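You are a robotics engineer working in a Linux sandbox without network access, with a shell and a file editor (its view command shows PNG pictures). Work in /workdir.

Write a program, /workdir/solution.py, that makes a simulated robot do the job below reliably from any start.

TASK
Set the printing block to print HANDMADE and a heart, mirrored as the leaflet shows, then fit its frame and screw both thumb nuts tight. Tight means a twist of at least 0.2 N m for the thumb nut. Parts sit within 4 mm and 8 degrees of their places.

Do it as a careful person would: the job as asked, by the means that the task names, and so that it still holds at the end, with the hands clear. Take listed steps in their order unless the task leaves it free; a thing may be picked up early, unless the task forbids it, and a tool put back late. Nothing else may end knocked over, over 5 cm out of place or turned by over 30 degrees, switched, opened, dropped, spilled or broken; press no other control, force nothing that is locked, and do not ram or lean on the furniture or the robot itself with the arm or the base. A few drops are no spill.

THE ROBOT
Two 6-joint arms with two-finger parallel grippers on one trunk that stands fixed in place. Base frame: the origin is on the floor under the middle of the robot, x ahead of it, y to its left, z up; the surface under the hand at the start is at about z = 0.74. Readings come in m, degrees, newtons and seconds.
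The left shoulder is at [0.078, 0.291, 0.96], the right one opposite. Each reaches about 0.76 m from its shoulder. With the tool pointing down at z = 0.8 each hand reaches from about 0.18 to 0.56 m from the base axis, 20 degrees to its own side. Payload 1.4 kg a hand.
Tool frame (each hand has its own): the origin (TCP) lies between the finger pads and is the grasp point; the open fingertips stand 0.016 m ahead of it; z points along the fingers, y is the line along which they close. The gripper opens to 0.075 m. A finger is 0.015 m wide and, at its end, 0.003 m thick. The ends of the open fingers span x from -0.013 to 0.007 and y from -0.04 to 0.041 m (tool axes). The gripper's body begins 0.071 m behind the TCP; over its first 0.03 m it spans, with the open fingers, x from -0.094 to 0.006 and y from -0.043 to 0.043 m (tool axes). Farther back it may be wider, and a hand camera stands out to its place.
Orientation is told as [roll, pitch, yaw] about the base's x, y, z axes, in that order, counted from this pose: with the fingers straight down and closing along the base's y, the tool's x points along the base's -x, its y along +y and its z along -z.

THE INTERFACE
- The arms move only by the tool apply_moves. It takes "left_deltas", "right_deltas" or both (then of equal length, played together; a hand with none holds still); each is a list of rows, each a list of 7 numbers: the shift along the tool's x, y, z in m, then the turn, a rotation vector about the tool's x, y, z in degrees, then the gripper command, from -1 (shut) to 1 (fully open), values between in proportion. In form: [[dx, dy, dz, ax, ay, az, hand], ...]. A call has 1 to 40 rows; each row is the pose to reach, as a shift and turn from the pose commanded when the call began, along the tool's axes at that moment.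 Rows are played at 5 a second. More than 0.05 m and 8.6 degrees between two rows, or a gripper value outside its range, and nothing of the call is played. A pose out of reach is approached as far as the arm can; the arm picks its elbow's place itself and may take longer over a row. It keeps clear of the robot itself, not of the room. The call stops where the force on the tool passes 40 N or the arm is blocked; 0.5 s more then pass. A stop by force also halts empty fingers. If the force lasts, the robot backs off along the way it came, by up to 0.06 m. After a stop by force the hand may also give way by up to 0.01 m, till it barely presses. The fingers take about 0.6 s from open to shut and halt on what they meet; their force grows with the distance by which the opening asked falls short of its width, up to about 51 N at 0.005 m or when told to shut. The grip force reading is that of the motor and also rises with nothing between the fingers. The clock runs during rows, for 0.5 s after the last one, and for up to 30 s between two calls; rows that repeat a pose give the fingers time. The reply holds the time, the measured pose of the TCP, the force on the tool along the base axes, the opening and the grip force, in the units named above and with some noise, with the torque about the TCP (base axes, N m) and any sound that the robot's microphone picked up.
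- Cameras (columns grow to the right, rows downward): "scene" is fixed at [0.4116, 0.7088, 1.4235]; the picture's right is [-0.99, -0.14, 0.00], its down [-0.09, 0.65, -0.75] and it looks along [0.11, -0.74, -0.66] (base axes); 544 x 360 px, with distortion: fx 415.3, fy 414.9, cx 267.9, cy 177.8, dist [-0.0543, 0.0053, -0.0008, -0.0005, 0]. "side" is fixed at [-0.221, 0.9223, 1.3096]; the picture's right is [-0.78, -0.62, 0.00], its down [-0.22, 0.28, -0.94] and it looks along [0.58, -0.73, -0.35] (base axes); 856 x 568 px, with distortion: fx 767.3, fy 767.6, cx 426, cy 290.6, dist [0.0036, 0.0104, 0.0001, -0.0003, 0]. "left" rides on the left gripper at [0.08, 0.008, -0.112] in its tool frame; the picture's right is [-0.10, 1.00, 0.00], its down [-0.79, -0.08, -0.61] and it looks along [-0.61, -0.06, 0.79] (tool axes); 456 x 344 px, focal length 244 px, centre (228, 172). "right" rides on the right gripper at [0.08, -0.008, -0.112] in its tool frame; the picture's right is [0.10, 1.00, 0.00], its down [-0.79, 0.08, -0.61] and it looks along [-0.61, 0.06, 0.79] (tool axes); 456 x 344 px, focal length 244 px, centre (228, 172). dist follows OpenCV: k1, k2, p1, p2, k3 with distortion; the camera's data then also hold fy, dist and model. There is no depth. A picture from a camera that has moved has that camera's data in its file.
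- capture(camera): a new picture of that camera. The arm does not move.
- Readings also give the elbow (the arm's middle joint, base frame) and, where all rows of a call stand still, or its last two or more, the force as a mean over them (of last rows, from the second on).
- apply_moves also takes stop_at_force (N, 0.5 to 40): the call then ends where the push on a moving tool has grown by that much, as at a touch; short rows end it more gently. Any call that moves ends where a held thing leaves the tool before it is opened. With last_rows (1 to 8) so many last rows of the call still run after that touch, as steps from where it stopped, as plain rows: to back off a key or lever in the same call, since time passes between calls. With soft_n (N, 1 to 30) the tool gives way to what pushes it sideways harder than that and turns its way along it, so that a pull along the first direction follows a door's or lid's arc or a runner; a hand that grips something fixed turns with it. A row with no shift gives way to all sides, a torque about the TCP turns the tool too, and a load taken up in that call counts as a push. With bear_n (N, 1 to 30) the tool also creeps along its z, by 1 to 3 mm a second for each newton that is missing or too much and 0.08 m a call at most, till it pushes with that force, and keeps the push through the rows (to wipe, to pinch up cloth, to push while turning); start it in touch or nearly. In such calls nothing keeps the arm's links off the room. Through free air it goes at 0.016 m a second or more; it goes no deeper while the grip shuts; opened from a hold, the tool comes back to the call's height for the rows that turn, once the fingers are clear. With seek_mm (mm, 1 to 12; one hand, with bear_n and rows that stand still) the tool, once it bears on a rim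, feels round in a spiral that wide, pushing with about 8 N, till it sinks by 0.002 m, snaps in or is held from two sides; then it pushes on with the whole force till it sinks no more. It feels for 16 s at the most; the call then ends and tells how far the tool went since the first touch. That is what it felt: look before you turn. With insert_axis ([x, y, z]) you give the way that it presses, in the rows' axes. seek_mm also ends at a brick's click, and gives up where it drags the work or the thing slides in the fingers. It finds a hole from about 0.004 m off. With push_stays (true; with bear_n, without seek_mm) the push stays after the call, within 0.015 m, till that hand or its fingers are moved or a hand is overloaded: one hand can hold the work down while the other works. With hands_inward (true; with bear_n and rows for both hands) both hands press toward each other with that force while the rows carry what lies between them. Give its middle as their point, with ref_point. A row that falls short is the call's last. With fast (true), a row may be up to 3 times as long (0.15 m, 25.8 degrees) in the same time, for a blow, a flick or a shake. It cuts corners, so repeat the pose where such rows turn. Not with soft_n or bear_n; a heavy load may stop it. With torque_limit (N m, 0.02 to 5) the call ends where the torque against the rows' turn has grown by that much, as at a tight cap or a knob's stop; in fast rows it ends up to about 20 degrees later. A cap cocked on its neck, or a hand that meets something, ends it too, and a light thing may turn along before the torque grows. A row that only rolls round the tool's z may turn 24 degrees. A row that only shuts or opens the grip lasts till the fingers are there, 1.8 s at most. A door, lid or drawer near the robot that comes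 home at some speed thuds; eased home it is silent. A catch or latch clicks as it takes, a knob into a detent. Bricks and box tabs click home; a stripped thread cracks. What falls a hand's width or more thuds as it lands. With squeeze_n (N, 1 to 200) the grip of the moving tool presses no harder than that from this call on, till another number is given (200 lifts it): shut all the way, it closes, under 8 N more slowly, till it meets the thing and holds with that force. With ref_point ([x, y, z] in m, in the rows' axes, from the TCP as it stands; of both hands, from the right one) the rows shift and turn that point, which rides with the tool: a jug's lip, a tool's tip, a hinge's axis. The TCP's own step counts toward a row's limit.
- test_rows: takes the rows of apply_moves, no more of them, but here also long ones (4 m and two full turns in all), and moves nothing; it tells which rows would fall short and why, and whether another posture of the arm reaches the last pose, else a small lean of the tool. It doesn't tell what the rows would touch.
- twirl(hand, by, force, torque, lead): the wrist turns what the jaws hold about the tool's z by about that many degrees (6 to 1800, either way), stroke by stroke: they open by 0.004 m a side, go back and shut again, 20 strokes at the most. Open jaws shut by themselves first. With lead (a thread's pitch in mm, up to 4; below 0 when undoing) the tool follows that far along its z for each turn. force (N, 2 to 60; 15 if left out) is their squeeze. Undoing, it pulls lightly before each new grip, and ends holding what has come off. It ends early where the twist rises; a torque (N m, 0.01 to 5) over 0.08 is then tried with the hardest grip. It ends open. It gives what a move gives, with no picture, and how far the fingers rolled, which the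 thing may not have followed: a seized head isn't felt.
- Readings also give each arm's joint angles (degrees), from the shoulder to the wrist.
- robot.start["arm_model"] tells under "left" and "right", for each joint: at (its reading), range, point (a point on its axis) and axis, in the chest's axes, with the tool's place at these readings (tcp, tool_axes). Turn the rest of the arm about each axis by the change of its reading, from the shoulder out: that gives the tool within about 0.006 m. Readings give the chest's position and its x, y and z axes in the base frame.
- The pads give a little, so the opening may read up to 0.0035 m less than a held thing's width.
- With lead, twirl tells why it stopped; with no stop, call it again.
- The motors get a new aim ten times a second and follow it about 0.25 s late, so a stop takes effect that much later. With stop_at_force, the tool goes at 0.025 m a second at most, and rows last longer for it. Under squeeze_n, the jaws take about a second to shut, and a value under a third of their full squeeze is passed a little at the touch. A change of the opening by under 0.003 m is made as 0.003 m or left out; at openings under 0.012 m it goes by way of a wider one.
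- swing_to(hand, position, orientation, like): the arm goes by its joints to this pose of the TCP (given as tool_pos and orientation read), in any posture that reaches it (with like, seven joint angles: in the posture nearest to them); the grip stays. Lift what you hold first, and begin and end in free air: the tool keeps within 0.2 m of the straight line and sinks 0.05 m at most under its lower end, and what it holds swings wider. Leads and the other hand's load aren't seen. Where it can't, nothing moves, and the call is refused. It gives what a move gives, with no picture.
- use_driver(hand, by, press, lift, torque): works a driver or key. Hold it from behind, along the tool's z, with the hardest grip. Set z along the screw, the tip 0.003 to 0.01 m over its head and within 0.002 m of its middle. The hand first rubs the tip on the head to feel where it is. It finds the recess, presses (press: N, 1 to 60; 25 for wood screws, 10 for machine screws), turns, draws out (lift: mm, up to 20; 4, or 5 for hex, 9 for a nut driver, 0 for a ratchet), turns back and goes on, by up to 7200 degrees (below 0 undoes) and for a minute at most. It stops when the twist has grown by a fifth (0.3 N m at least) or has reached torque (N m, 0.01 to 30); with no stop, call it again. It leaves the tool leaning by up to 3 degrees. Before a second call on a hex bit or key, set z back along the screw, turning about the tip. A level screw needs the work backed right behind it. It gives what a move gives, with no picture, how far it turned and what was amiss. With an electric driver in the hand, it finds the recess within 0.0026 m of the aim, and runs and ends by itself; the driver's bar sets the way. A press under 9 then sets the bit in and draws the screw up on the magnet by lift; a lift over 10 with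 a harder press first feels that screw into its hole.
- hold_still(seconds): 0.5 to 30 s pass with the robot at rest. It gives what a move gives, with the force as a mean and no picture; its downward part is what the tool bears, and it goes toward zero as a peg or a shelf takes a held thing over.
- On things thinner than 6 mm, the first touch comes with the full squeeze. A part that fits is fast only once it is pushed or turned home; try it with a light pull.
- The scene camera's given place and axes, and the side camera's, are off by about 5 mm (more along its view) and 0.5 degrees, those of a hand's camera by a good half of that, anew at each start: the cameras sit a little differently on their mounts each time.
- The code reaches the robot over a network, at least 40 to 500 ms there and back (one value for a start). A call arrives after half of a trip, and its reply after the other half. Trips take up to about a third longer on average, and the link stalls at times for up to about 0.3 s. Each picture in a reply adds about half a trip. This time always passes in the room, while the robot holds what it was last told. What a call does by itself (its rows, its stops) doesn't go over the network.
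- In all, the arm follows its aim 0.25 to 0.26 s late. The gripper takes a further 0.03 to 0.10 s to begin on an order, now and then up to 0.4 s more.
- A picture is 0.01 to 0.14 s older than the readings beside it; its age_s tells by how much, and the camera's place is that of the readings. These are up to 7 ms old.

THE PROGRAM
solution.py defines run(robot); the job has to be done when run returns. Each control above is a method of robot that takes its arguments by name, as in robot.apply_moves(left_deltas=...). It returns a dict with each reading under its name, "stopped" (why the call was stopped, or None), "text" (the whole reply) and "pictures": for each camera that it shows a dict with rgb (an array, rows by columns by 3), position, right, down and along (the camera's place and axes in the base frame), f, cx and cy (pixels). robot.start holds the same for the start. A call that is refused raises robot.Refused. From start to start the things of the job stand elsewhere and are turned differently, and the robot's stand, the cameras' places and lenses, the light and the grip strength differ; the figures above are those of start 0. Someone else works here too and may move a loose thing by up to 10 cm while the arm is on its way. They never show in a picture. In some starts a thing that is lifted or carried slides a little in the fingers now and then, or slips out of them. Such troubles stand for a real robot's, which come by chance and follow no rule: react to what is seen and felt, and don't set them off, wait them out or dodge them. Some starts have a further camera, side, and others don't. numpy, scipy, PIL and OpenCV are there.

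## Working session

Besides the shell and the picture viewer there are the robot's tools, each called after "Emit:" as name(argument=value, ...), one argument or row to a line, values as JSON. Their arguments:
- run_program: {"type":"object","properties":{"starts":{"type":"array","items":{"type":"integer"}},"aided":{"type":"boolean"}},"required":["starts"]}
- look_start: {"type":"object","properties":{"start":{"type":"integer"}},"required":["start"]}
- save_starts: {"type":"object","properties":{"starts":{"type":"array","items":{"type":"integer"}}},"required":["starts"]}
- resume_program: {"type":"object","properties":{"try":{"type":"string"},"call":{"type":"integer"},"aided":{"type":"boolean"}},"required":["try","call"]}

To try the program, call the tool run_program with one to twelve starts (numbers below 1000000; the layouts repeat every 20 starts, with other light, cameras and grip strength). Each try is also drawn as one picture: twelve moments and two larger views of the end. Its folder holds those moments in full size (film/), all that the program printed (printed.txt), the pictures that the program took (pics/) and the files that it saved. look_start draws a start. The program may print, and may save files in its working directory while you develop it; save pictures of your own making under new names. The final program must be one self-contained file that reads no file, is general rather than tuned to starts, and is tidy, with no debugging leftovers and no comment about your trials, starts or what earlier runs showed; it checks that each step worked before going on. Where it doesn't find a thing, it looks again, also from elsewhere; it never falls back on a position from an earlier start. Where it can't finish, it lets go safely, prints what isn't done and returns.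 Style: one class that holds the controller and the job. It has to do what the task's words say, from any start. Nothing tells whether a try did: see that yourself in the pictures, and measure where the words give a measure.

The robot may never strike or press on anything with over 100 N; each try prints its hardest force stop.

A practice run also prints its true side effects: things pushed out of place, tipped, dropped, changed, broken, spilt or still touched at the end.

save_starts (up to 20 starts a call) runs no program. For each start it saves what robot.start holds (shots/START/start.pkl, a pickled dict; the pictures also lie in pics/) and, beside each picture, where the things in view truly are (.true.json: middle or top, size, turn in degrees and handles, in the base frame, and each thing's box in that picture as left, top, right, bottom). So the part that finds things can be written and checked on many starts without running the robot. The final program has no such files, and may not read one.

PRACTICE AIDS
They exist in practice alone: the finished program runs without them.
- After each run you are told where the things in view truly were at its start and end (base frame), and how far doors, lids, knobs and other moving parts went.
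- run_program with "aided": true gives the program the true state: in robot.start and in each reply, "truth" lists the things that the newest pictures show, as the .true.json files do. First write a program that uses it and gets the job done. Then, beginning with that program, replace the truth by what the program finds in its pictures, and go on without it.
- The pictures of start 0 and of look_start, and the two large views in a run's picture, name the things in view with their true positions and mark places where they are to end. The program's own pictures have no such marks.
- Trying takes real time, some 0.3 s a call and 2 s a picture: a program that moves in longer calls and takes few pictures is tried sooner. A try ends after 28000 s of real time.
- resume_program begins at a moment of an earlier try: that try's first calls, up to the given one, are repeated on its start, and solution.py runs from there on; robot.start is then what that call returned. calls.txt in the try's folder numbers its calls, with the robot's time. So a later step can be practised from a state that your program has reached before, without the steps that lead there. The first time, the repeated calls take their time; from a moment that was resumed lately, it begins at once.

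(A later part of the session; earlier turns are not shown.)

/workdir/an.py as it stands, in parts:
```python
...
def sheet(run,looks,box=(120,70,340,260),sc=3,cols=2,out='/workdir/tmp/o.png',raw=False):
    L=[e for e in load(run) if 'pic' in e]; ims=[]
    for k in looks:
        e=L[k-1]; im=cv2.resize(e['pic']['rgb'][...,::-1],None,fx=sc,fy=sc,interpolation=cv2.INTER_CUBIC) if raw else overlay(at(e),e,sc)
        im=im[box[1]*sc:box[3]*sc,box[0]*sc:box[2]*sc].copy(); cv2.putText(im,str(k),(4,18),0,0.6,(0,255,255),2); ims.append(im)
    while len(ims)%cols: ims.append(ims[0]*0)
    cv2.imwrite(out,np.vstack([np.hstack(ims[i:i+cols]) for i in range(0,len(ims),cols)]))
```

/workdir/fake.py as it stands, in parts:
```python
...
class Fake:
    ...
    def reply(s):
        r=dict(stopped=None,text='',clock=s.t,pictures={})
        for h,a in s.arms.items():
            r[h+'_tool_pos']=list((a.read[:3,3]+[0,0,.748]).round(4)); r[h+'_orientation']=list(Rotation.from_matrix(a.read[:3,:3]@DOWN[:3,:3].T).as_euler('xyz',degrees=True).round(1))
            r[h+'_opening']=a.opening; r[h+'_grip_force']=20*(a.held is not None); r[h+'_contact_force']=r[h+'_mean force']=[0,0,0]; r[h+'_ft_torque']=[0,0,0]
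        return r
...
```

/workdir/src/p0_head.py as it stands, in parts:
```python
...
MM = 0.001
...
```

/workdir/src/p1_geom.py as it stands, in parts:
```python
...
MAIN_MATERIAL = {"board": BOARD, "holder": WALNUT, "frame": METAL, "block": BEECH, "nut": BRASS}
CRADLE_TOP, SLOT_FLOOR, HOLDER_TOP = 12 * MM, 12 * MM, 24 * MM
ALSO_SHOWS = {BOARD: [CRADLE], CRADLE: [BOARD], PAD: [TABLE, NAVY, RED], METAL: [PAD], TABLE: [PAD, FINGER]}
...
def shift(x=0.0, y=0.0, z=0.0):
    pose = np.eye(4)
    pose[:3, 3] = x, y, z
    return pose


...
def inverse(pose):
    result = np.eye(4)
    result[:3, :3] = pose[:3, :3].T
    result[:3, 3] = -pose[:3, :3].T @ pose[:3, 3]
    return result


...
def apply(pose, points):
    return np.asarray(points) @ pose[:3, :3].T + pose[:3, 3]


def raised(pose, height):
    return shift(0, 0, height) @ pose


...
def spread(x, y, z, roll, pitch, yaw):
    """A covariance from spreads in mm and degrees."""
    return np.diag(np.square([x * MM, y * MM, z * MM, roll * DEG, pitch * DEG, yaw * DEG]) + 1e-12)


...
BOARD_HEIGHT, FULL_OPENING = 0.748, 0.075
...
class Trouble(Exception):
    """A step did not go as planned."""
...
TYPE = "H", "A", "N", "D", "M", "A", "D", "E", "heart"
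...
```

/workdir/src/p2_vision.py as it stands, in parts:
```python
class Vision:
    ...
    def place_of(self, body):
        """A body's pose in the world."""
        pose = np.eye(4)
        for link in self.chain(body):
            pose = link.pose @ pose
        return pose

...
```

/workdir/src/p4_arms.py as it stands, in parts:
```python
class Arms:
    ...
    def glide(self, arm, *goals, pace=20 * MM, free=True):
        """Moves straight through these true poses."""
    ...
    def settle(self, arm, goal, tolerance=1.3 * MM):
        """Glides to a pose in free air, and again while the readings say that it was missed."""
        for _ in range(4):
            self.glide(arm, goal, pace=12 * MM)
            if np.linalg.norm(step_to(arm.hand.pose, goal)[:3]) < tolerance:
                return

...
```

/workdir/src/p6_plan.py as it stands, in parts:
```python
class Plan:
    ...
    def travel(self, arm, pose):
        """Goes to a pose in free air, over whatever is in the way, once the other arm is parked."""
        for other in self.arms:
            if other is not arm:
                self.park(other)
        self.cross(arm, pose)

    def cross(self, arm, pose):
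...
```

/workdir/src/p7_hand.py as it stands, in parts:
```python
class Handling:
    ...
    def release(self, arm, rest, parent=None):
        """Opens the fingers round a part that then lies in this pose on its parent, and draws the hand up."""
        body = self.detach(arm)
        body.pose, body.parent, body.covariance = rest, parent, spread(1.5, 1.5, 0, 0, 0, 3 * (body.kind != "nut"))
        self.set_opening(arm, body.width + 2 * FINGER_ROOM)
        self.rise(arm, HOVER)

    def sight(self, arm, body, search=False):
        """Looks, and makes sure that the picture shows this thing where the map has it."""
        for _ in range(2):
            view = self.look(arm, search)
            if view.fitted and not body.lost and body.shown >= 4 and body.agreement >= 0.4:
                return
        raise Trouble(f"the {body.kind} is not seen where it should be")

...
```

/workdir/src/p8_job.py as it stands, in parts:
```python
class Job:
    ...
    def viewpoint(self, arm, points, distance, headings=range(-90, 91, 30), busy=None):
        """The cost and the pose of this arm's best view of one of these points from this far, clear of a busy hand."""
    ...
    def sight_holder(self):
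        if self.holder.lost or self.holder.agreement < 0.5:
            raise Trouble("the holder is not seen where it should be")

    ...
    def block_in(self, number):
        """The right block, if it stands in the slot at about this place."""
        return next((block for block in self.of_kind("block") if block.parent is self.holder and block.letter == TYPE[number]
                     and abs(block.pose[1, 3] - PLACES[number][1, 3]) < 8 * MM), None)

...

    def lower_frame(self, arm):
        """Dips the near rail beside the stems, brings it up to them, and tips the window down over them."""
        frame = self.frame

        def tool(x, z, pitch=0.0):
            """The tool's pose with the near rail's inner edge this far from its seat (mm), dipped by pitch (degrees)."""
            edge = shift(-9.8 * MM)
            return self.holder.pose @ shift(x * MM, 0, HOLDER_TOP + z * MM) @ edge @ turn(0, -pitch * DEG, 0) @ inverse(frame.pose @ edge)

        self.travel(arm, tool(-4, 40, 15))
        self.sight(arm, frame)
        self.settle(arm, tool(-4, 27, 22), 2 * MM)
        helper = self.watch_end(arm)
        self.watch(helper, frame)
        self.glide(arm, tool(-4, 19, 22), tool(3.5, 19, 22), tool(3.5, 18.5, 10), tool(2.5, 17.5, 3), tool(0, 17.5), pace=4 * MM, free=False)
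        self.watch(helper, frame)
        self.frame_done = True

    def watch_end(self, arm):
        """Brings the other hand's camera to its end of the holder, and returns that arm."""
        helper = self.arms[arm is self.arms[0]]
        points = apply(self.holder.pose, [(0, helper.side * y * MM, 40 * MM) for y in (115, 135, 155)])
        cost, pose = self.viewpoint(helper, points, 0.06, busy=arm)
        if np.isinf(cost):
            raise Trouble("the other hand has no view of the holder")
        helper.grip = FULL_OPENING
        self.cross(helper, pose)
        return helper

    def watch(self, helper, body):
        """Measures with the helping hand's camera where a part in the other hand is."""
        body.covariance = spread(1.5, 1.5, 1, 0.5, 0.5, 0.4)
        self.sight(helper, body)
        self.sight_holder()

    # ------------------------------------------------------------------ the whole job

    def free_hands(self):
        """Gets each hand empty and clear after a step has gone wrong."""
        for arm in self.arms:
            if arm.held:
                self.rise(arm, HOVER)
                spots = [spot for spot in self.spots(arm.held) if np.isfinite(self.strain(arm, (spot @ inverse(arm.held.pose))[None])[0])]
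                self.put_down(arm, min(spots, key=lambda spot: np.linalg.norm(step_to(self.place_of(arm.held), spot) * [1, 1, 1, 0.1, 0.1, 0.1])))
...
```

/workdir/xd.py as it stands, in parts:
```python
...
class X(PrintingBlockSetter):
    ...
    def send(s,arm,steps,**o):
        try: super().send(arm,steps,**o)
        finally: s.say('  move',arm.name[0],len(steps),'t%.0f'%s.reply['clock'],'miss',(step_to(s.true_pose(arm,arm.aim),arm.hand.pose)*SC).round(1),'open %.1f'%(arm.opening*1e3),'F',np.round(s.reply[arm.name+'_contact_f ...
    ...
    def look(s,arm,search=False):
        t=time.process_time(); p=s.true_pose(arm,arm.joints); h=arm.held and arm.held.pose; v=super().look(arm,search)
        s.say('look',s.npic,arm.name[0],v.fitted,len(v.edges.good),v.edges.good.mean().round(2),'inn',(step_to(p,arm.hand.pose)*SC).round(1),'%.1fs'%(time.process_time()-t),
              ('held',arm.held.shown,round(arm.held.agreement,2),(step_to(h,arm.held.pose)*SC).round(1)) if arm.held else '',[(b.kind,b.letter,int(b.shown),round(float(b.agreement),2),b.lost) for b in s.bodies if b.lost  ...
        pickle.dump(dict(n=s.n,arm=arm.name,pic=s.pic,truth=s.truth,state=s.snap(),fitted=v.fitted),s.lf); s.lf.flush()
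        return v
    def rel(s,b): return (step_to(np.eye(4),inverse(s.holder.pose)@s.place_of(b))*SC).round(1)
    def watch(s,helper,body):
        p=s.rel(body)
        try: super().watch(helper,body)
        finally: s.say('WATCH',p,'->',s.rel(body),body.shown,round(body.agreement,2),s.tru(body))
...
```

```bash
cd /workdir && cat src/p6_plan.py src/p7_hand.py xd.py res.py b1.py an.py build.py
```

```text
class Plan:
    # ------------------------------------------------------------------ planning

    def gaps(self, poses, points, ignored=None, floor=0.0):
        """How near these points come, in each of these poses, to the board and to the things that lie about."""
        world = points @ poses[:, :3, :3].swapaxes(1, 2) + poses[:, None, :3, 3]
        gaps = world[..., 2].min(1) - floor
        rows = np.nonzero(world[..., 2] < 0.09)[0]
        world = world[world[..., 2] < 0.09]
        for body in self.scene():
            if body is not ignored and body is not self.board and all(link.kind != "hand" for link in self.chain(body)):
                local = apply(inverse(self.place_of(body)), world)
                near = np.linalg.norm(local - body.shape.middle, axis=1) < body.shape.radius + 0.03
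                for part in body.shape.parts if near.any() else ():
                    np.minimum.at(gaps, rows[near], (local[near] @ part.planes[:, :3].T + part.planes[:, 3]).max(1))
        return gaps

    def hand_gaps(self, poses, other):
        """How near a hand in each of these poses comes to the other hand."""
        points = skin(hand_shape(75))[::3]
        local = np.array([apply(inverse(other.hand.pose) @ pose, points) for pose in poses])
        return np.min([(local @ part.planes[:, :3].T + part.planes[:, 3]).max(2).min(1) for part in other.hand.shape.parts[:3]], axis=0)

    def route(self, arm, goal, height):
        """Joint angles from here to there, with the shoulder holding the tool at this height or more on the way."""
        path = np.vstack([[arm.aim] * 5, np.linspace(arm.aim, goal, 30), [goal] * 5])
        first, last = self.true_pose(arm, path)[[0, -1], 2, 3]
        wanted = np.interp(np.arange(40), [0, 5, 34, 39], [first, max(first, height), max(last, height), last])
        for _ in range(3):
            tool = self.true_pose(arm, path)[:, :3, 3]
            path[:, 1] += (tool[:, 2] - wanted) / np.linalg.norm(tool[:, :2] - arm.links[0, :2], axis=1)
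        return path

    def travel(self, arm, pose):
        """Goes to a pose in free air, over whatever is in the way, once the other arm is parked."""
        for other in self.arms:
            if other is not arm:
                self.park(other)
        self.cross(arm, pose)

    def cross(self, arm, pose):
        goal = self.joints_for(arm, pose)
        if self.room(arm, goal) < -3 * DEG:
            raise Trouble("a pose is out of reach")
        points = skin(hand_shape(round(max(arm.grip, arm.opening) / MM)))
        if arm.held:
            points = np.vstack([points, apply(arm.held.pose, skin(arm.held.shape))])
        for height in np.arange(40, 170, 12) * MM:
            path = self.route(arm, goal, height)
            poses = self.true_pose(arm, path)
            gaps = self.gaps(poses, points)
            if gaps[5:35].min() > 12 * MM:
                break
        steps = np.array([step_to(*pair) for pair in zip(poses, poses[1:])])
        rows = np.r_[0, np.cumsum(np.maximum(np.linalg.norm(steps[:, :3], axis=1) / (28 * MM), np.linalg.norm(steps[:, 3:], axis=1) / (6 * DEG)) + 1e-6)]
        times = eased(int(1.5 * rows[-1]) + 1) * rows[-1]
        arm.parked = False
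        self.play(arm, np.column_stack([np.interp(times, rows, angles) for angles in path.T]))

    def park(self, arm):
        if not arm.parked:
            self.cross(arm, arm.park)
            arm.parked = True

    def strain(self, arm, poses, lift=0.04):
        """What it costs this arm to work at these tool poses and above them; infinite out of reach."""
        room = np.minimum(*(self.room(arm, self.joints_for(arm, raised(poses, height))) for height in (0, lift)))
        return np.where(room > 4 * DEG, 1.5 * np.exp(-room / (8 * DEG)), np.inf)

    def spots(self, body):
        """Free places on the board where a part can be set down and gripped anew."""
        places = [self.board.pose @ shift(x * MM, y * MM) for x, y in product((-128, -100, 21), range(-160, 161, 20))]
        yaws = (0, 180) if body.kind == "frame" else (0, 90, 180, 270)
        poses = np.array([place @ turn(0, 0, yaw * DEG) for place in places for yaw in yaws])
        return list(poses[self.gaps(poses, skin(body.shape), body, -1.0) > 12 * MM])

    def plan(self, body, goals, headroom=0.0):
        """The first move of the cheapest way to bring a part to one of these poses:
        the arm, the grip, and the spot at which to set it down, or None if that move ends at the goal."""
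        grips = GRIPS[body.kind]
        for spots in ([], self.spots(body)):
            states = np.array([self.place_of(body)] + spots + [raised(goal, headroom) for goal in goals])
            final = np.arange(len(states)) > len(spots)
            tools = states[:, None] @ np.array([grip.pose for grip in grips])
            slant = np.arccos(np.clip(-tools[..., 2, :3] @ WEDGE, -1, 1))
            costs = np.where(slant < 70 * DEG, 0.5 * slant ** 2 + [grip.cost / 2 for grip in grips], np.inf)[:, None]
            costs = costs + np.where(final[:, None, None], np.array([grip.fitting for grip in grips]).T, 0)
            for number, arm in enumerate(self.arms):
                usable = np.isfinite(costs[:, number])
                costs[:, number][usable] += self.strain(arm, tools[usable])
            costs += np.linalg.norm(states[:, :3, 3] - states[0, :3, 3], axis=1)[:, None, None] * ~final[:, None, None]
            costs, checked = costs.reshape(len(states), -1), set()
            while moves := self.cheapest_moves(costs, final, 3 if spots else 1):
                fresh = {(state, action) for start, action, end in moves for state in (start, end)} - checked
                if not fresh:
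                    _, action, end = moves[0]
                    return self.arms[action // len(grips)], grips[action % len(grips)], None if final[end] else states[end]
                for state, action in fresh:
                    grip = grips[action % len(grips)]
                    points = np.vstack([skin(hand_shape(round((grip.width + 2 * room) / MM))) for room in (0, FINGER_ROOM)])
                    gap = self.gaps(tools[state, action % len(grips)][None], points, body)[0]
                    costs[state, action] += np.inf if gap < 0.3 * MM else 0.4 * np.exp(-gap / (2 * MM))
                checked |= fresh
        raise Trouble(f"the {body.kind} can't be gripped where it lies")

    @staticmethod
    def cheapest_moves(costs, final, most):
        """The cheapest chain of moves from state 0 to a final one, given what each action costs in each state."""
        values = [np.where(final, 0.0, np.inf)]
        for _ in range(most):
            values.append(np.where(final, 0.0, (1.5 + costs + (costs + values[-1][:, None]).min(0)).min(1)))
        moves, state = [], 0
        while np.isfinite(values.pop()[state]) and not final[state]:
            onward = costs + values[-1][:, None]
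            action = np.argmin(costs[state] + onward.min(0))
            moves.append((state, action, np.argmin(onward[:, action])))
            state = moves[-1][2]
        return moves

class Handling:
    # ------------------------------------------------------------------ taking and setting down

    def reparent(self, body, parent, covariance):
        body.pose, body.parent, body.covariance = inverse(self.place_of(parent)) @ self.place_of(body), parent, covariance

    def detach(self, arm):
        body, arm.held = arm.held, None
        self.reparent(body, None, spread(2, 2, 2, 3, 3, 3))
        return body

    def release(self, arm, rest, parent=None):
        """Opens the fingers round a part that then lies in this pose on its parent, and draws the hand up."""
        body = self.detach(arm)
        body.pose, body.parent, body.covariance = rest, parent, spread(1.5, 1.5, 0, 0, 0, 3 * (body.kind != "nut"))
        self.set_opening(arm, body.width + 2 * FINGER_ROOM)
        self.rise(arm, HOVER)

    def sight(self, arm, body, search=False):
        """Looks, and makes sure that the picture shows this thing where the map has it."""
        for _ in range(2):
            view = self.look(arm, search)
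            if view.fitted and not body.lost and body.shown >= 4 and body.agreement >= 0.4:
                return
        raise Trouble(f"the {body.kind} is not seen where it should be")

    def pick(self, arm, body, grip):
        arm.grip, planned = min(grip.width + 2 * FINGER_ROOM, FULL_OPENING), self.place_of(body)
        self.travel(arm, raised(planned @ grip.pose, HOVER))
        self.sight(arm, body, search=True)
        change = step_to(planned, self.place_of(body))
        if np.linalg.norm(change[:3]) > 10 * MM or np.linalg.norm(change[3:]) > 15 * DEG:
            raise Trouble(f"the {body.kind} lies otherwise than planned")
        goal = self.place_of(body) @ grip.pose
        self.settle(arm, goal, 2.5 * MM if body.kind == "frame" else 1.3 * MM)
        if body.kind == "frame":
            self.glide(arm, raised(goal, -3 * MM), free=False)
        before = arm.hand.pose
        self.set_opening(arm, 0, SQUEEZE[body.kind])
        if not -4.5 * MM < arm.opening - grip.width < 2 * MM:
            raise Trouble(f"the fingers did not close on the {body.kind}")
        arm.held, body.width = body, arm.opening
        held = inverse(moved(before, 0.7 * step_to(before, arm.hand.pose))) @ self.place_of(body)
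        body.pose, body.parent = shift(0, -apply(held, body.shape.middle)[1]) @ held, arm.hand
        body.shape, body.covariance = SHAPES[body.kind], spread(1, 0.7, 1, 1, 1.5, 1)
        self.rise(arm, HOVER)

    def put_down(self, arm, spot):
        body = arm.held
        self.travel(arm, raised(spot, 20 * MM) @ inverse(body.pose))
        self.look(arm, search=True)
        if self.gaps(spot[None], skin(body.shape), body, -1.0)[0] < 3 * MM:
            raise Trouble("something is in the way")
        self.glide(arm, raised(spot, -0.7 * MM) @ inverse(body.pose), pace=8 * MM, free=False)
        self.release(arm, spot)
        self.look(arm)

    def fetch(self, body, goals, headroom=0.0):
        """Takes up a part. Returns the arm if it can carry it to a goal; else sets it down for a better grip."""
        arm, grip, spot = self.plan(body, goals, headroom)
        self.pick(arm, body, grip)
        if spot is None:
            return arm
        return self.put_down(arm, spot)

# ---- dev wrapper: logs
import pickle, time, traceback, sys
SC=np.array([1e3,1e3,1e3,1/DEG,1/DEG,1/DEG])
class X(PrintingBlockSetter):
    def __init__(s,robot):
        s.f=open('trace.txt','w'); s.lf=open('log.pkl','wb'); s.n=0; s.npic=0; s.truth=None; super().__init__(robot)
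    def snap(s):
        R=s.bodies+[a.hand for a in s.arms]+[s.scene_camera]+s.arms
        return [{k:(('ref',R.index(v)) if isinstance(v,Record) else v) for k,v in vars(r).items() if k!='shape'} for r in R]
    def restore(s,state):
        R=[Record() for _ in state]
        for r,d in zip(R,state):
            vars(r).update({k:R[v[1]] if isinstance(v,tuple) and v[:1]==('ref',) else v for k,v in d.items()})
            if 'kind' in d: r.shape=SHAPES.get(r.kind)
        s.bodies,s.scene_camera,s.arms=R[:-5],R[-3],R[-2:]; s.board,s.holder,s.frame=s.bodies[:3]
        for b in s.of_kind('block'):
            if b.parent is s.holder: b.shape=SHAPES['type']; b.covariance=None; b.pose=shift(0,b.pose[1,3],SLOT_FLOOR)
        for a in s.arms: a.hand.shape=hand_shape(max(0,round(a.opening/MM)))
    def say(s,*a): print(s.n,*a,file=s.f,flush=True)
    def take_readings(s,r):
        s.n+=1; super().take_readings(r)
    def send(s,arm,steps,**o):
        try: super().send(arm,steps,**o)
        finally: s.say('  move',arm.name[0],len(steps),'t%.0f'%s.reply['clock'],'miss',(step_to(s.true_pose(arm,arm.aim),arm.hand.pose)*SC).round(1),'open %.1f'%(arm.opening*1e3),'F',np.round(s.reply[arm.name+'_contact_force']),s.reply['stopped'] or '',[l for l in s.reply['text'].split('\n') if 'sound' in l or 'heard' in l] or '')
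    def capture(s,name):
        r=s.robot.capture(camera=name); s.n+=1; s.npic+=1; s.pic=r['pictures'][name]; s.truth=r.get('truth'); return s.pic
    def look(s,arm,search=False):
        t=time.process_time(); p=s.true_pose(arm,arm.joints); h=arm.held and arm.held.pose; v=super().look(arm,search)
        s.say('look',s.npic,arm.name[0],v.fitted,len(v.edges.good),v.edges.good.mean().round(2),'inn',(step_to(p,arm.hand.pose)*SC).round(1),'%.1fs'%(time.process_time()-t),
              ('held',arm.held.shown,round(arm.held.agreement,2),(step_to(h,arm.held.pose)*SC).round(1)) if arm.held else '',[(b.kind,b.letter,int(b.shown),round(float(b.agreement),2),b.lost) for b in s.bodies if b.lost or b.shown>3 and b.agreement<.6] or '')
        pickle.dump(dict(n=s.n,arm=arm.name,pic=s.pic,truth=s.truth,state=s.snap(),fitted=v.fitted),s.lf); s.lf.flush()
        return v
    def rel(s,b): return (step_to(np.eye(4),inverse(s.holder.pose)@s.place_of(b))*SC).round(1)
    def watch(s,helper,body):
        p=s.rel(body)
        try: super().watch(helper,body)
        finally: s.say('WATCH',p,'->',s.rel(body),body.shown,round(body.agreement,2),s.tru(body))
    def tru(s,b):
        T=s.truth or []; h=[t for t in T if 'holder' in t['name']]; c=[t for t in T if b.kind in t['name']]
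        if not h or not c: return ''
        t=min(c,key=lambda t:np.linalg.norm(np.array(t['centre'][:2])-s.place_of(b)[:2,3]))
        return 'true',s.holder.pose[:3,:3].T@(np.array(t['centre'])-np.r_[h[0]['centre'][:2],BOARD_HEIGHT])*1e3,t['tilt'],t['yaw']
    def plan(s,body,goals,*a,**k):
        t=time.process_time(); r=super().plan(body,goals,*a,**k); T=s.place_of(body)@r[1].pose
        s.say('PLAN',body.kind,body.letter,r[0].name,'psi %.0f slant %.0f tilt %.0f cost %.2f'%(yaw_of(T@DOWN)/DEG,tilt_of(T@DOWN)/DEG,np.arcsin(T[2,1])/DEG,r[1].cost),None if r[2] is None else (step_to(np.eye(4),inverse(s.holder.pose)@r[2])*SC).round(),'%.1fs'%(time.process_time()-t)); return r
    def next_step(s):
        pickle.dump(dict(n=s.n,state=s.snap(),step=True),s.lf); r=super().next_step(); s.say('STEP',r and r[0]); return r
    def report(s,step,t):
        s.say('TROUBLE',t); super().report(step,t)
    def check_row(s):
        super().check_row(); s.say('ROW',[(b.letter,round(b.pose[1,3]*1e3,1),int(b.shown),round(b.agreement,2)) for b in sorted(s.of_kind('block'),key=lambda b:b.pose[1,3]) if b.parent is s.holder])
def run(robot):
    np.set_printoptions(precision=2,suppress=True,linewidth=250,legacy='1.25')
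    s=X(robot)
    try: s.run()
    finally:
        print('calls',s.n,'pics',s.npic,'cpu %.0f'%time.process_time())
        s.say('END',[(b.kind[0],b.letter,*(step_to(np.eye(4),inverse(s.holder.pose)@s.place_of(b))*SC).round(1)) for b in s.bodies])
"""res.py RUN CALL body.py: builds solution.py that restores the logged state at that call and runs body.py (s = controller)."""
import sys,os,pickle,base64,zlib,textwrap
run,call,body=sys.argv[1],int(sys.argv[2]),sys.argv[3]
os.system('cd /workdir && python3 build.py xd.py')
f=open(f'/workdir/runs/{run}/log.pkl','rb'); st=None
try:
    while True:
        e=pickle.load(f)
        if e['n']==call: st=e['state']
except EOFError: pass
assert st
open('/workdir/solution.py','a').write('''
import base64,zlib
def run(robot):
    np.set_printoptions(precision=2,suppress=True,linewidth=250,legacy='1.25')
    s=object.__new__(X); s.robot=robot; s.f=open('trace.txt','w'); s.lf=open('log.pkl','wb'); s.n=%d; s.npic=0; s.truth=None; s.row_checked=True; s.frame_done=False
    s.restore(pickle.loads(zlib.decompress(base64.b64decode(%r)))); L,R=s.arms; s.reply=robot.start
    try:
%s
    except Trouble as t: print('TROUBLE',t)
    s.say('END')
'''%(call,base64.b64encode(zlib.compress(pickle.dumps(st))).decode(),textwrap.indent(open(body).read(),' '*8)))
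s.check_row()
s.fit_frame()
"""an.py: helpers for reading a try's log"""
import sys,io,builtins
exec(open('/workdir/solution.py').read())
np.set_printoptions(precision=1,suppress=True,linewidth=220,legacy='1.25')
def load(run):
    f=open(f'/workdir/runs/{run}/log.pkl','rb'); out=[]
    while True:
        try: out.append(pickle.load(f))
        except EOFError: return out
def at(e):
    s=object.__new__(X); s.f=sys.stdout; s.n=0; s.restore(e['state']); return s
def view_of(s,e):
    arm=s.arms[e['arm']=='right']; return s.make_view(e['pic'],arm.hand,arm.mount)
def overlay(s,e,sc=3):
    v=view_of(s,e); B=s.scene(); E=s.visible_edges(v,B); s.find_edges(v,E,3)
    im=cv2.resize(v.rgb.clip(0,255).astype(np.uint8)[...,::-1],None,fx=sc,fy=sc,interpolation=cv2.INTER_CUBIC)
    for m,a,f,r in zip(E.middle,E.along,E.found,E.offset):
        c=(255,0,0) if not f else (0,255,0) if abs(r)<0.8 else (0,0,255)
        cv2.line(im,tuple((((m-a*0.3+0.5)*sc-0.5)*16).round().astype(int)),tuple((((m+a*0.3+0.5)*sc-0.5)*16).round().astype(int)),c,1,cv2.LINE_AA,4)
    return im
def sheet(run,looks,box=(120,70,340,260),sc=3,cols=2,out='/workdir/tmp/o.png',raw=False):
    L=[e for e in load(run) if 'pic' in e]; ims=[]
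    for k in looks:
        e=L[k-1]; im=cv2.resize(e['pic']['rgb'][...,::-1],None,fx=sc,fy=sc,interpolation=cv2.INTER_CUBIC) if raw else overlay(at(e),e,sc)
        im=im[box[1]*sc:box[3]*sc,box[0]*sc:box[2]*sc].copy(); cv2.putText(im,str(k),(4,18),0,0.6,(0,255,255),2); ims.append(im)
    while len(ims)%cols: ims.append(ims[0]*0)
    cv2.imwrite(out,np.vstack([np.hstack(ims[i:i+cols]) for i in range(0,len(ims),cols)]))
"""build.py [extra files]: joins src/p*.py into solution.py (one class); extra files are appended as they are."""
import sys,glob,re
out=''; first=True
for f in sorted(glob.glob('/workdir/src/p*.py')):
    s=open(f).read()
    m=re.match(r'class \w+:\n',s)
    if m:
        s=s[m.end():]
        if first: s='class PrintingBlockSetter:\n    """Holds the map of the kit, the two arms and the job."""\n\n'+s; first=False
    out+=s
for f in sys.argv[1:]: out+='\n\n'+open(f).read()
open('/workdir/solution.py','w').write(out.rstrip()+'\n')
```

```bash
cd /workdir && cat runs/015_start1/trace.txt | cut -c1-260 && python3 -c "
exec(open('an.py').read())
sheet('015_start1',[4,5],box=(0,0,456,344),sc=2,cols=2,raw=True)"
```

```text
259   move l 24 t567 miss [ 1.6  0.2  1.3 -0.  -0.4 -0.3] open 74.9 F [ 3. -2. -1.]  
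260 look 1 l True 211 0.99 inn [-0.6  0.5 -0.   0.1  0.2 -0. ] 0.7s  
260 ROW [('H', -64.5, 10, 0.95), ('A', -48.8, 10, 0.92), ('N', -32.9, 10, 0.93), ('D', -16.7, 10, 0.91), ('M', -1.1, 10, 0.93), ('A', 14.7, 10, 0.92), ('D', 30.6, 10, 0.93), ('E', 46.2, 10, 0.93), ('heart', 63.9, 10, 0.95)]
260 PLAN frame None left psi -95 slant 42 tilt 14 cost 1.63 None 0.3s
261   move l 26 t574 miss [-1.3 -0.8 -5.1  0.3  0.2  0.3] open 57.8 F [ 9. -3. -1.]  
262 look 2 l True 131 1.0 inn [ 0.4 -0.4 -0.8  0.1  0.1  0.1] 0.4s  
263   move l 6 t577 miss [ 0.1  0.2  0.9 -0.  -0.2 -0.1] open 57.8 F [-10.   4.   1.]  
264   move l 2 t578 miss [-1.5  0.7  0.1 -0.   0.1 -0.1] open 57.8 F [ 3. -1.  1.]  
265   move l 2 t580 miss [-0.1  1.  -0.1 -0.2 -0.2 -0.1] open 43.2 F [-12.   4.   2.]  
266   move l 6 t582 miss [ 0.1  0.4  1.4 -0.1  0.2 -0.2] open 43.2 F [-5.  2. -4.]  
267   move l 12 t585 miss [-3.8  4.2 -4.1  0.6  0.9  0.6] open 43.2 F [1. 0. 2.]  
268 look 3 l True 151 0.78 inn [ 0.  -0.9 -0.4  0.1 -0.   0. ] 0.1s ('held', 72, 0.79, array([ 0.8, -0. ,  0.9,  0.5,  0.1, -0.5])) 
269   move l 5 t587 miss [-1.3  0.1 -3.3  0.5  0.9  0.3] open 43.2 F [-1.  1.  2.]  
270   move l 2 t588 miss [-1.7  1.5 -3.6  0.4  0.4  0.3] open 43.2 F [ 2. -2.  0.]  
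271   move l 2 t590 miss [ 0.3  0.4 -1.4  0.1  0.1  0.3] open 43.2 F [-0.  1. -4.]  
272   move r 25 t595 miss [ 1.6 -1.5 -1.8 -0.2 -0.1 -0.2] open 74.6 F [-7. -1.  1.]  
273 look 4 r True 49 0.8 inn [ 0.6  0.4  0.3 -0.1 -0.1  0. ] 0.0s  
273 WATCH [ -4.1   0.1  54.    0.1 -22.    0.2] -> [ -4.3  -0.   53.8   0.2 -22.    0.2] 14 0.79 ('true', array([-5.  ,  1.01, 56.  ]), 22, -90.0)
274   move l 40 t604 miss [ 1.9 -2.1  4.4 -0.4 -0.7 -0.4] open 43.2 F [-6.  2.  0.]  
275   move l 2 t606 miss [ 1.2 -1.9  4.1 -0.4 -0.7 -0.2] open 43.2 F [-5.  2. -0.]  
276 look 5 r True 48 0.88 inn [-0.2  0.1 -0.1  0.  -0.  -0. ] 0.0s  
276 WATCH [ 1.3 -2.  45.6 -0.4 -0.7 -0.2] -> [ 1.3 -1.6 44.8  0.  -0.7 -0.1] 15 0.87 ('true', array([ 1., -1., 48.]), 1, -90.0)
276 END
```

View /workdir/tmp/o.png

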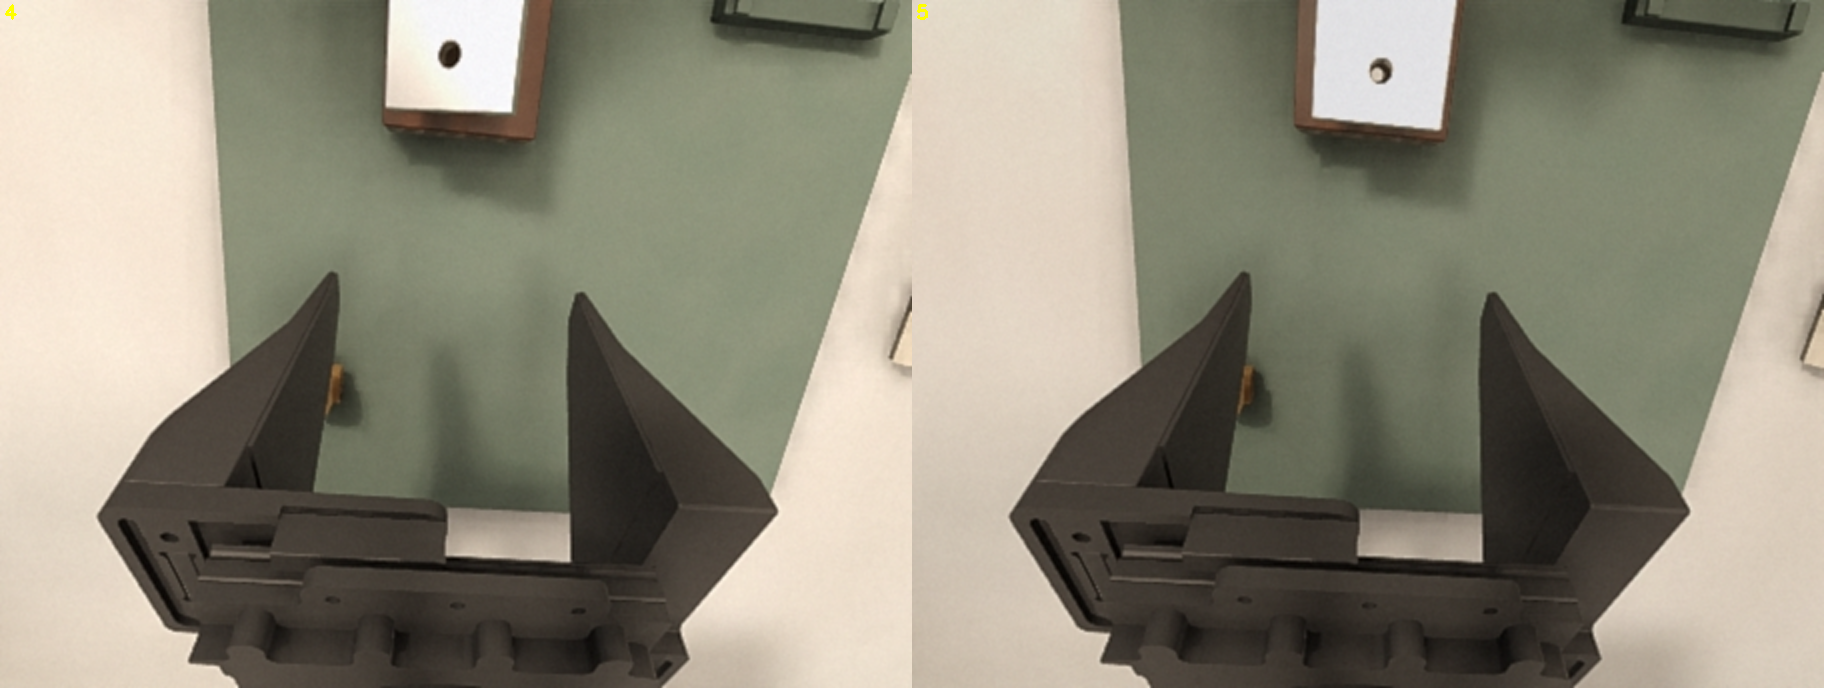

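```bash
cd /workdir && cat > b2.py <<'E'
def feel(arm,mm,n):
    axis=[float(v) for v in arm.hand.pose[:3,:3].T@[0,0,-1]]
    try: s.send(arm,np.zeros((2,6)),bear_n=n,seek_mm=mm,insert_axis=axis)
    except Trouble as t: print(t)
    arm.command=arm.aim=arm.joints
    print(s.reply['text'][:700])
for k in range(3):
    feel(L,3,6)
    s.watch(R,s.frame)
E
python3 res.py 015_start1 276 b2.py; tail -3 runs/015_start1/calls.txt | cut -c1-200
```

```text
274 604.4 s apply_moves
275 605.6 s apply_moves
276 605.8 s capture
```

Emit:
resume_program(
  try="015_start1",
  call=276,
  aided=true,
)

```text
start 1: the program ran to its end; ended at 639 s after 7 calls; force stops 0; side effects: type m is still touched; type a1 is still touched; type frame is still touched; picture: runs/016_start1/film.png
truly, at the start (base frame, m): type holder middle [0.492, 0.023, 0.768], turned -90.0 degrees; letter h block middle [0.572, -0.161, 0.766], turned -84.0 degrees; letter a block middle [0.501, 0.268, 0.766], turned -88.0 degrees; letter n block middle [0.571, 0.209, 0.766], turned -93.0 degrees; letter d block middle [0.431, 0.208, 0.766], turned -86.0 degrees; letter m block middle [0.502, -0.162, 0.766], turned -94.0 degrees; letter a block middle [0.502, -0.222, 0.766], turned -87.0 degrees; letter d block middle [0.572, -0.221, 0.766], turned 87.0 degrees; letter e block middle [0.432, -0.162, 0.766], turned 93.0 degrees; heart block middle [0.501, 0.208, 0.766], turned 90.0 degrees; locking frame middle [0.627, 0.024, 0.763], turned -90.0 degrees; thumb nut middle [0.418, 0.067, 0.754], turned -90.0 degrees; thumb nut middle [0.419, -0.021, 0.754], turned -90.0 degrees; letter k block middle [0.432, -0.222, 0.766], turned -90.0 degrees; letter t block middle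 [0.431, 0.268, 0.766], turned -96.0 degrees; letter l block middle [0.571, 0.269, 0.766], turned -85.0 degrees
truly, at the end (base frame, m): type holder middle [0.493, 0.023, 0.77], turned -90.0 degrees; letter h block middle [0.495, -0.039, 0.781], turned -90.0 degrees; letter a block middle [0.495, -0.023, 0.781], turned -90.0 degrees; letter n block middle [0.495, -0.007, 0.781], turned -90.0 degrees; letter d block middle [0.495, 0.008, 0.781], turned -90.0 degrees; letter m block middle [0.495, 0.024, 0.781], turned -90.0 degrees; letter a block middle [0.495, 0.04, 0.781], turned -90.0 degrees; letter d block middle [0.495, 0.056, 0.781], turned -90.0 degrees; letter e block middle [0.495, 0.072, 0.781], turned -90.0 degrees; heart block middle [0.495, 0.088, 0.781], turned -90.0 degrees; locking frame middle [0.499, 0.026, 0.793], turned -90.0 degrees; thumb nut middle [0.418, 0.067, 0.754], turned -90.0 degrees; thumb nut middle [0.408, -0.028, 0.753], turned -65.0 degrees; printing project board middle [0.537, 0.023, 0.751], turned -90.0 degrees; letter k block middle [0.432, -0.222, 0.766], turned -90.0 degrees; letter t block middle [0.431, 0.268, 0.766], turned -96.0 degrees
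the left arm stopped: stopped in row 2 (left hand): it sank and bears again, or is held from two sides; the commanded pose is now the measured one
clock: 613.9
left_tool_pos: [0.4864, 0.0382, 0.7994]
left_orientation: [21.9, -42.8, -103.4]
left_contact_force: [-1.5, 0.7, 4.1]
left_mean force: [-1.67, 1.43, 6.59]
left_ft_torque: [0.17, 0.04, 0.06]
left_opening: 0.0429
left_grip_force: 40.2
left_joint angles: [24.8, 38.9, 0.0, 105.0, 0.4, 57.0, -59.1]
left_elbow: [0.229, 0.222, 1.1651]
right_tool_pos: [0.4934, -0.1594, 0.8374]
right_orientation: [1.5, 17.7, -90.1]
right_contact_force: [-0.7, -1.0, -0.1]
right_mean force: [-2.82, -0.41, 0.83]
right_ft_torque: [0.01, -0.02, -0.03]
right_opening: 0.0746
right_grip_force: 0.0
right_joint angles: [6.4, 41.7, 0.0, 85.6, 49.1, 72.6, 97.3]
right_elbow: [0.255, -0.2782, 1.1569]
left joints allow 
clock: 631.7
left_tool_pos: [0.4855, 0.0392, 0.7949]
left_orientation: [29.7, -44.7, -110.3]
left_contact_force: [-3.8, 0.3, 9.8]
left_mean force: [0.0, 0.23, 7.35]
left_ft_torque: [-0.05, -0.11, 0.35]
left_opening: 0.0422
left_grip_force: 37.0
left_joint angles: [24.0, 38.6, 0.0, 111.3, -10.8, 54.7, -60.3]
left_elbow: [0.2289, 0.2249, 1.1658]
right_tool_pos: [0.4933, -0.1594, 0.8372]
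right_orientation: [1.4, 17.7, -90.1]
right_contact_force: [-0.5, -0.2, -0.2]
right_mean force: [-0.16, -0.15, 0.27]
right_ft_torque: [-0.04, -0.01, 0.03]
right_opening: 0.0746
right_grip_force: 0.1
right_joint angles: [6.4, 41.7, 0.0, 85.6, 49.1, 72.6, 97.3]
right_elbow: [0.255, -0.2782, 1.1569]
left joints al
the left hand lost its part
clock: 637.6
left_tool_pos: [0.4894, 0.0357, 0.7997]
left_orientation: [30.6, -45.4, -111.9]
left_contact_force: [-0.9, 3.1, 8.2]
left_mean force: [-0.87, 0.0, 8.37]
left_ft_torque: [0.01, -0.06, -0.01]
left_opening: 0.0241
left_grip_force: 11.4
left_joint angles: [23.8, 38.8, 0.0, 109.9, -10.0, 53.4, -60.8]
left_elbow: [0.23, 0.225, 1.1661]
right_tool_pos: [0.4932, -0.1594, 0.8372]
right_orientation: [1.4, 17.7, -90.1]
right_contact_force: [0.1, 0.4, 0.3]
right_mean force: [-0.26, -0.15, 0.16]
right_ft_torque: [-0.02, -0.05, 0.0]
right_opening: 0.0746
right_grip_force: 0.0
right_joint angles: [6.4, 41.7, 0.0, 85.6, 49.1, 72.6, 97.3]
right_elbow: [0.255, -0.2782, 1.1569]
left joints allow a 
TROUBLE the frame is not seen where it should be
```

```bash
cd /workdir && cat runs/016_start1/trace.txt | cut -c1-260 && python3 -c "
exec(open('an.py').read())
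sheet('016_start1',[1,2,3,4],box=(140,0,340,110),sc=4,cols=2,raw=True)"
```

```text
277   move l 2 t614 miss [0. 0. 0. 0. 0. 0.] open 42.9 F [-2.  1.  4.] stopped in row 2 (left hand): it sank and bears again, or is held from two sides; the commanded pose is now the measured one 
278 look 1 r True 46 0.87 inn [-0.5  0.1  0.2  0.   0.1  0. ] 0.0s  
278 WATCH [-1.2  3.4 37.6 -3.2 -2.1 -0.9] -> [-0.4  2.  37.4 -2.7 -2.1 -0.6] 14 0.79 ('true', array([-1.99,  4.  , 42.  ]), 1, -90.0)
279   move l 2 t632 miss [-0.8  0.8 -4.3 -3.5 -4.8 -1.5] open 42.2 F [-4.  0. 10.]  
280 look 2 r True 52 0.67 inn [-0.1  0.2  0.1 -0.  -0.1  0. ] 0.7s  
280 WATCH [-0.7  2.2 34.1 -6.1 -6.9 -2.1] -> [ 0.1  1.7 35.7 -2.  -7.1 -1.1] 18 1.0 ('true', array([-2.,  3., 42.]), 1, -91.0)
281   move l 2 t638 miss [0. 0. 0. 0. 0. 0.] open 24.1 F [-1.  3.  8.] stopped in row 2 (left hand): the held thing left the tool; the commanded pose is now the measured one 
282 look 3 r True 35 0.6 inn [-0.1 -0.2  0.   0.  -0.   0. ] 0.6s  [('holder', None, 18, 0.22, False), ('frame', None, 0, 0.0, True)]
283 look 4 r True 35 0.6 inn [-0.1  0.  -0.1  0.  -0.   0. ] 0.6s  [('holder', None, 18, 0.22, False), ('frame', None, 0, 0.0, True)]
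283 WATCH [ 3.8 -2.  40.7 -3.  -7.4 -2. ] -> [ 3.7 -2.1 40.7 -3.  -7.4 -2. ] 0 0.0 ('true', array([ 6.  ,  2.99, 45.  ]), 31, -90.0)
283 END
```

View /workdir/runs/016_start1/film.png

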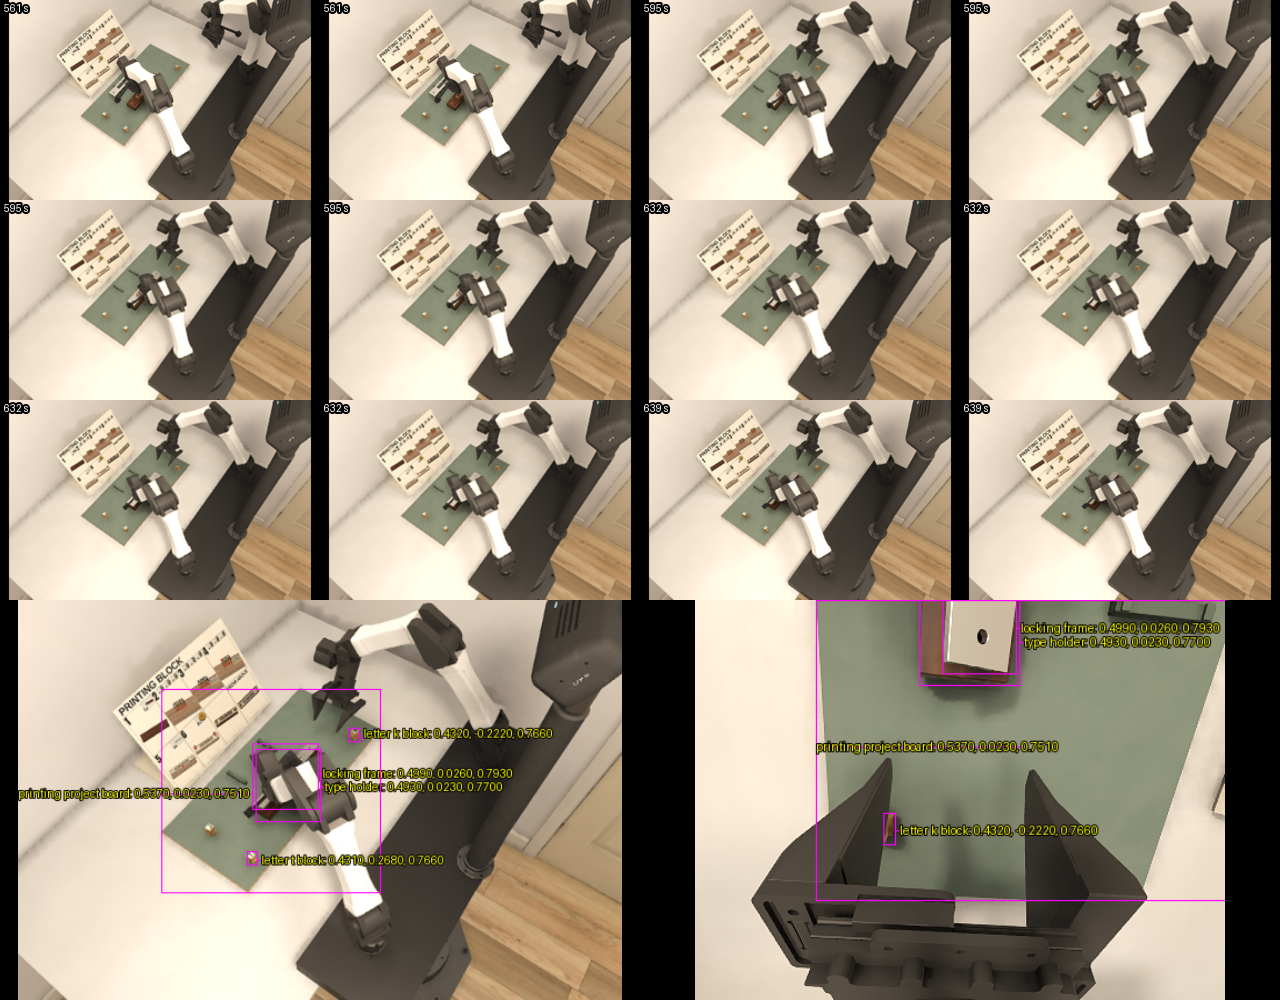

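```bash
cd /workdir && python3 - <<'E'
import re
p='src/p8_job.py'; s=open(p).read()
a=s.index('    def lower_frame(self, arm):'); b=s.index('    # ------------------------------------------------------------------ the whole job')
s=s[:a]+'''    def lower_frame(self, arm):
        """Lets the frame down over the type and then onto the studs, with the other hand's camera watching.
        Where it is caught, it is lifted a little and aimed anew."""
        frame, level = self.frame, PAD_TOP
        row = shift(-0.3 * MM, (self.block_in(0).pose[1, 3] + self.block_in(len(TYPE) - 1).pose[1, 3]) / 2)

        def seat(height):
            return raised(self.holder.pose @ row if level == PAD_TOP else self.holder.pose, height)

        def holes():
            """How far the frame's two holes are from their seats."""
            return apply(inverse(seat(0)) @ self.place_of(frame), STUDS) - STUDS

        self.travel(arm, seat(level + 18 * MM) @ inverse(frame.pose))
        self.sight(arm, frame)
        helper = self.watch_end(arm)
        for attempt in range(36):
            self.settle(arm, seat(level + 2.5 * MM) @ inverse(frame.pose))
            self.watch(helper, arm)
            if np.linalg.norm(holes()[:, :2], axis=1).max() > (1.2 + 0.4 * (attempt % 3)) * MM:
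                continue
            self.glide(arm, seat(level - 7 * MM) @ inverse(frame.pose), pace=3 * MM, free=False)
            self.watch(helper, arm)
            if holes()[:, 2].max() < STUD_TOP - 1.8 * MM:
                break
            level = STUD_TOP if holes()[:, 2].max() < STUD_TOP + 2.5 * MM else PAD_TOP
        self.release(arm, shift(0, 0, HOLDER_TOP), self.holder)
        self.look(helper)
        self.frame_done = True

    def watch_end(self, arm):
        """Brings the other hand's camera to its end of the holder, and returns that arm."""
        helper = self.arms[arm is self.arms[0]]
        points = apply(self.holder.pose, [(0, helper.side * y * MM, 40 * MM) for y in (115, 135, 155)])
        cost, pose = self.viewpoint(helper, points, 0.06, (-15, 0, 15), busy=arm)
        if np.isinf(cost):
            raise Trouble("the other hand has no view of the holder")
        helper.grip = FULL_OPENING
        self.cross(helper, pose)
        return helper

    def watch(self, helper, arm):
        """Measures how a part lies in the hand, and with the other hand's camera where it is over the holder."""
        arm.held.covariance = spread(1.5, 1.5, 1, 1, 1, 0.4)
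        self.sight(arm, arm.held)
        arm.held.covariance = spread(1.5, 1.5, 0.7, 0.3, 0.3, 0.3)
        self.sight(helper, arm.held)
        self.sight_holder()

'''+s[b:]
open(p,'w').write(s)
p='src/p1_geom.py'; s=open(p).read()
s=s.replace('CRADLE_TOP, SLOT_FLOOR, HOLDER_TOP = 12 * MM, 12 * MM, 24 * MM','CRADLE_TOP, SLOT_FLOOR, HOLDER_TOP, STUD_TOP, PAD_TOP = 12 * MM, 12 * MM, 24 * MM, 39 * MM, 46 * MM\nSTUDS = np.array([[0, 110, 0], [0, -110, 0]]) * MM')
open(p,'w').write(s)
p='xd.py'; s=open(p).read()
s=s.replace("def watch(s,helper,body):\n        p=s.rel(body)\n        try: super().watch(helper,body)","def watch(s,helper,arm):\n        body=arm.held; p=s.rel(body)\n        try: super().watch(helper,arm)")
open(p,'w').write(s)
E
python3 res.py 013_start1 258 b1.py
```

```text
(no output)
```

Emit:
resume_program(
  try="013_start1",
  call=258,
  aided=true,
)

```text
start 1: the program ran to its end; ended at 612 s after 34 calls; force stops 0; side effects: none; picture: runs/017_start1/film.png
truly, at the start (base frame, m): type holder middle [0.492, 0.023, 0.768], turned -90.0 degrees; letter h block middle [0.572, -0.161, 0.766], turned -84.0 degrees; letter a block middle [0.501, 0.268, 0.766], turned -88.0 degrees; letter n block middle [0.571, 0.209, 0.766], turned -93.0 degrees; letter d block middle [0.431, 0.208, 0.766], turned -86.0 degrees; letter m block middle [0.502, -0.162, 0.766], turned -94.0 degrees; letter a block middle [0.502, -0.222, 0.766], turned -87.0 degrees; letter d block middle [0.572, -0.221, 0.766], turned 87.0 degrees; letter e block middle [0.432, -0.162, 0.766], turned 93.0 degrees; heart block middle [0.501, 0.208, 0.766], turned 90.0 degrees; locking frame middle [0.627, 0.024, 0.763], turned -90.0 degrees; thumb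 nut middle [0.418, 0.067, 0.754], turned -90.0 degrees; thumb nut middle [0.419, -0.021, 0.754], turned -90.0 degrees; letter k block middle [0.432, -0.222, 0.766], turned -90.0 degrees; letter t block middle [0.431, 0.268, 0.766], turned -96.0 degrees; letter l block middle [0.571, 0.269, 0.766], turned -85.0 degrees
truly, at the end (base frame, m): type holder middle [0.491, 0.023, 0.768], turned -90.0 degrees; letter h block middle [0.492, -0.042, 0.778], turned -90.0 degrees; letter a block middle [0.491, -0.026, 0.778], turned -90.0 degrees; letter n block middle [0.491, -0.01, 0.778], turned -90.0 degrees; letter d block middle [0.491, 0.006, 0.778], turned -90.0 degrees; letter m block middle [0.491, 0.022, 0.778], turned -90.0 degrees; letter a block middle [0.491, 0.038, 0.778], turned -90.0 degrees; letter d block middle [0.491, 0.054, 0.778], turned -90.0 degrees; letter e block middle [0.491, 0.069, 0.778], turned -90.0 degrees; heart block middle [0.491, 0.087, 0.778], turned -90.0 degrees; locking frame middle [0.492, 0.022, 0.775], turned -90.0 degrees; thumb nut middle [0.418, 0.067, 0.754], turned -90.0 degrees; thumb nut middle [0.408, -0.027, 0.754], turned -65.0 degrees; printing project board middle [0.537, 0.023, 0.751], turned -90.0 degrees; letter k block middle [0.432, -0.222, 0.766], turned -90.0 degrees; letter t block middle [0.431, 0.268, 0.766], turned -96.0 degrees
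```

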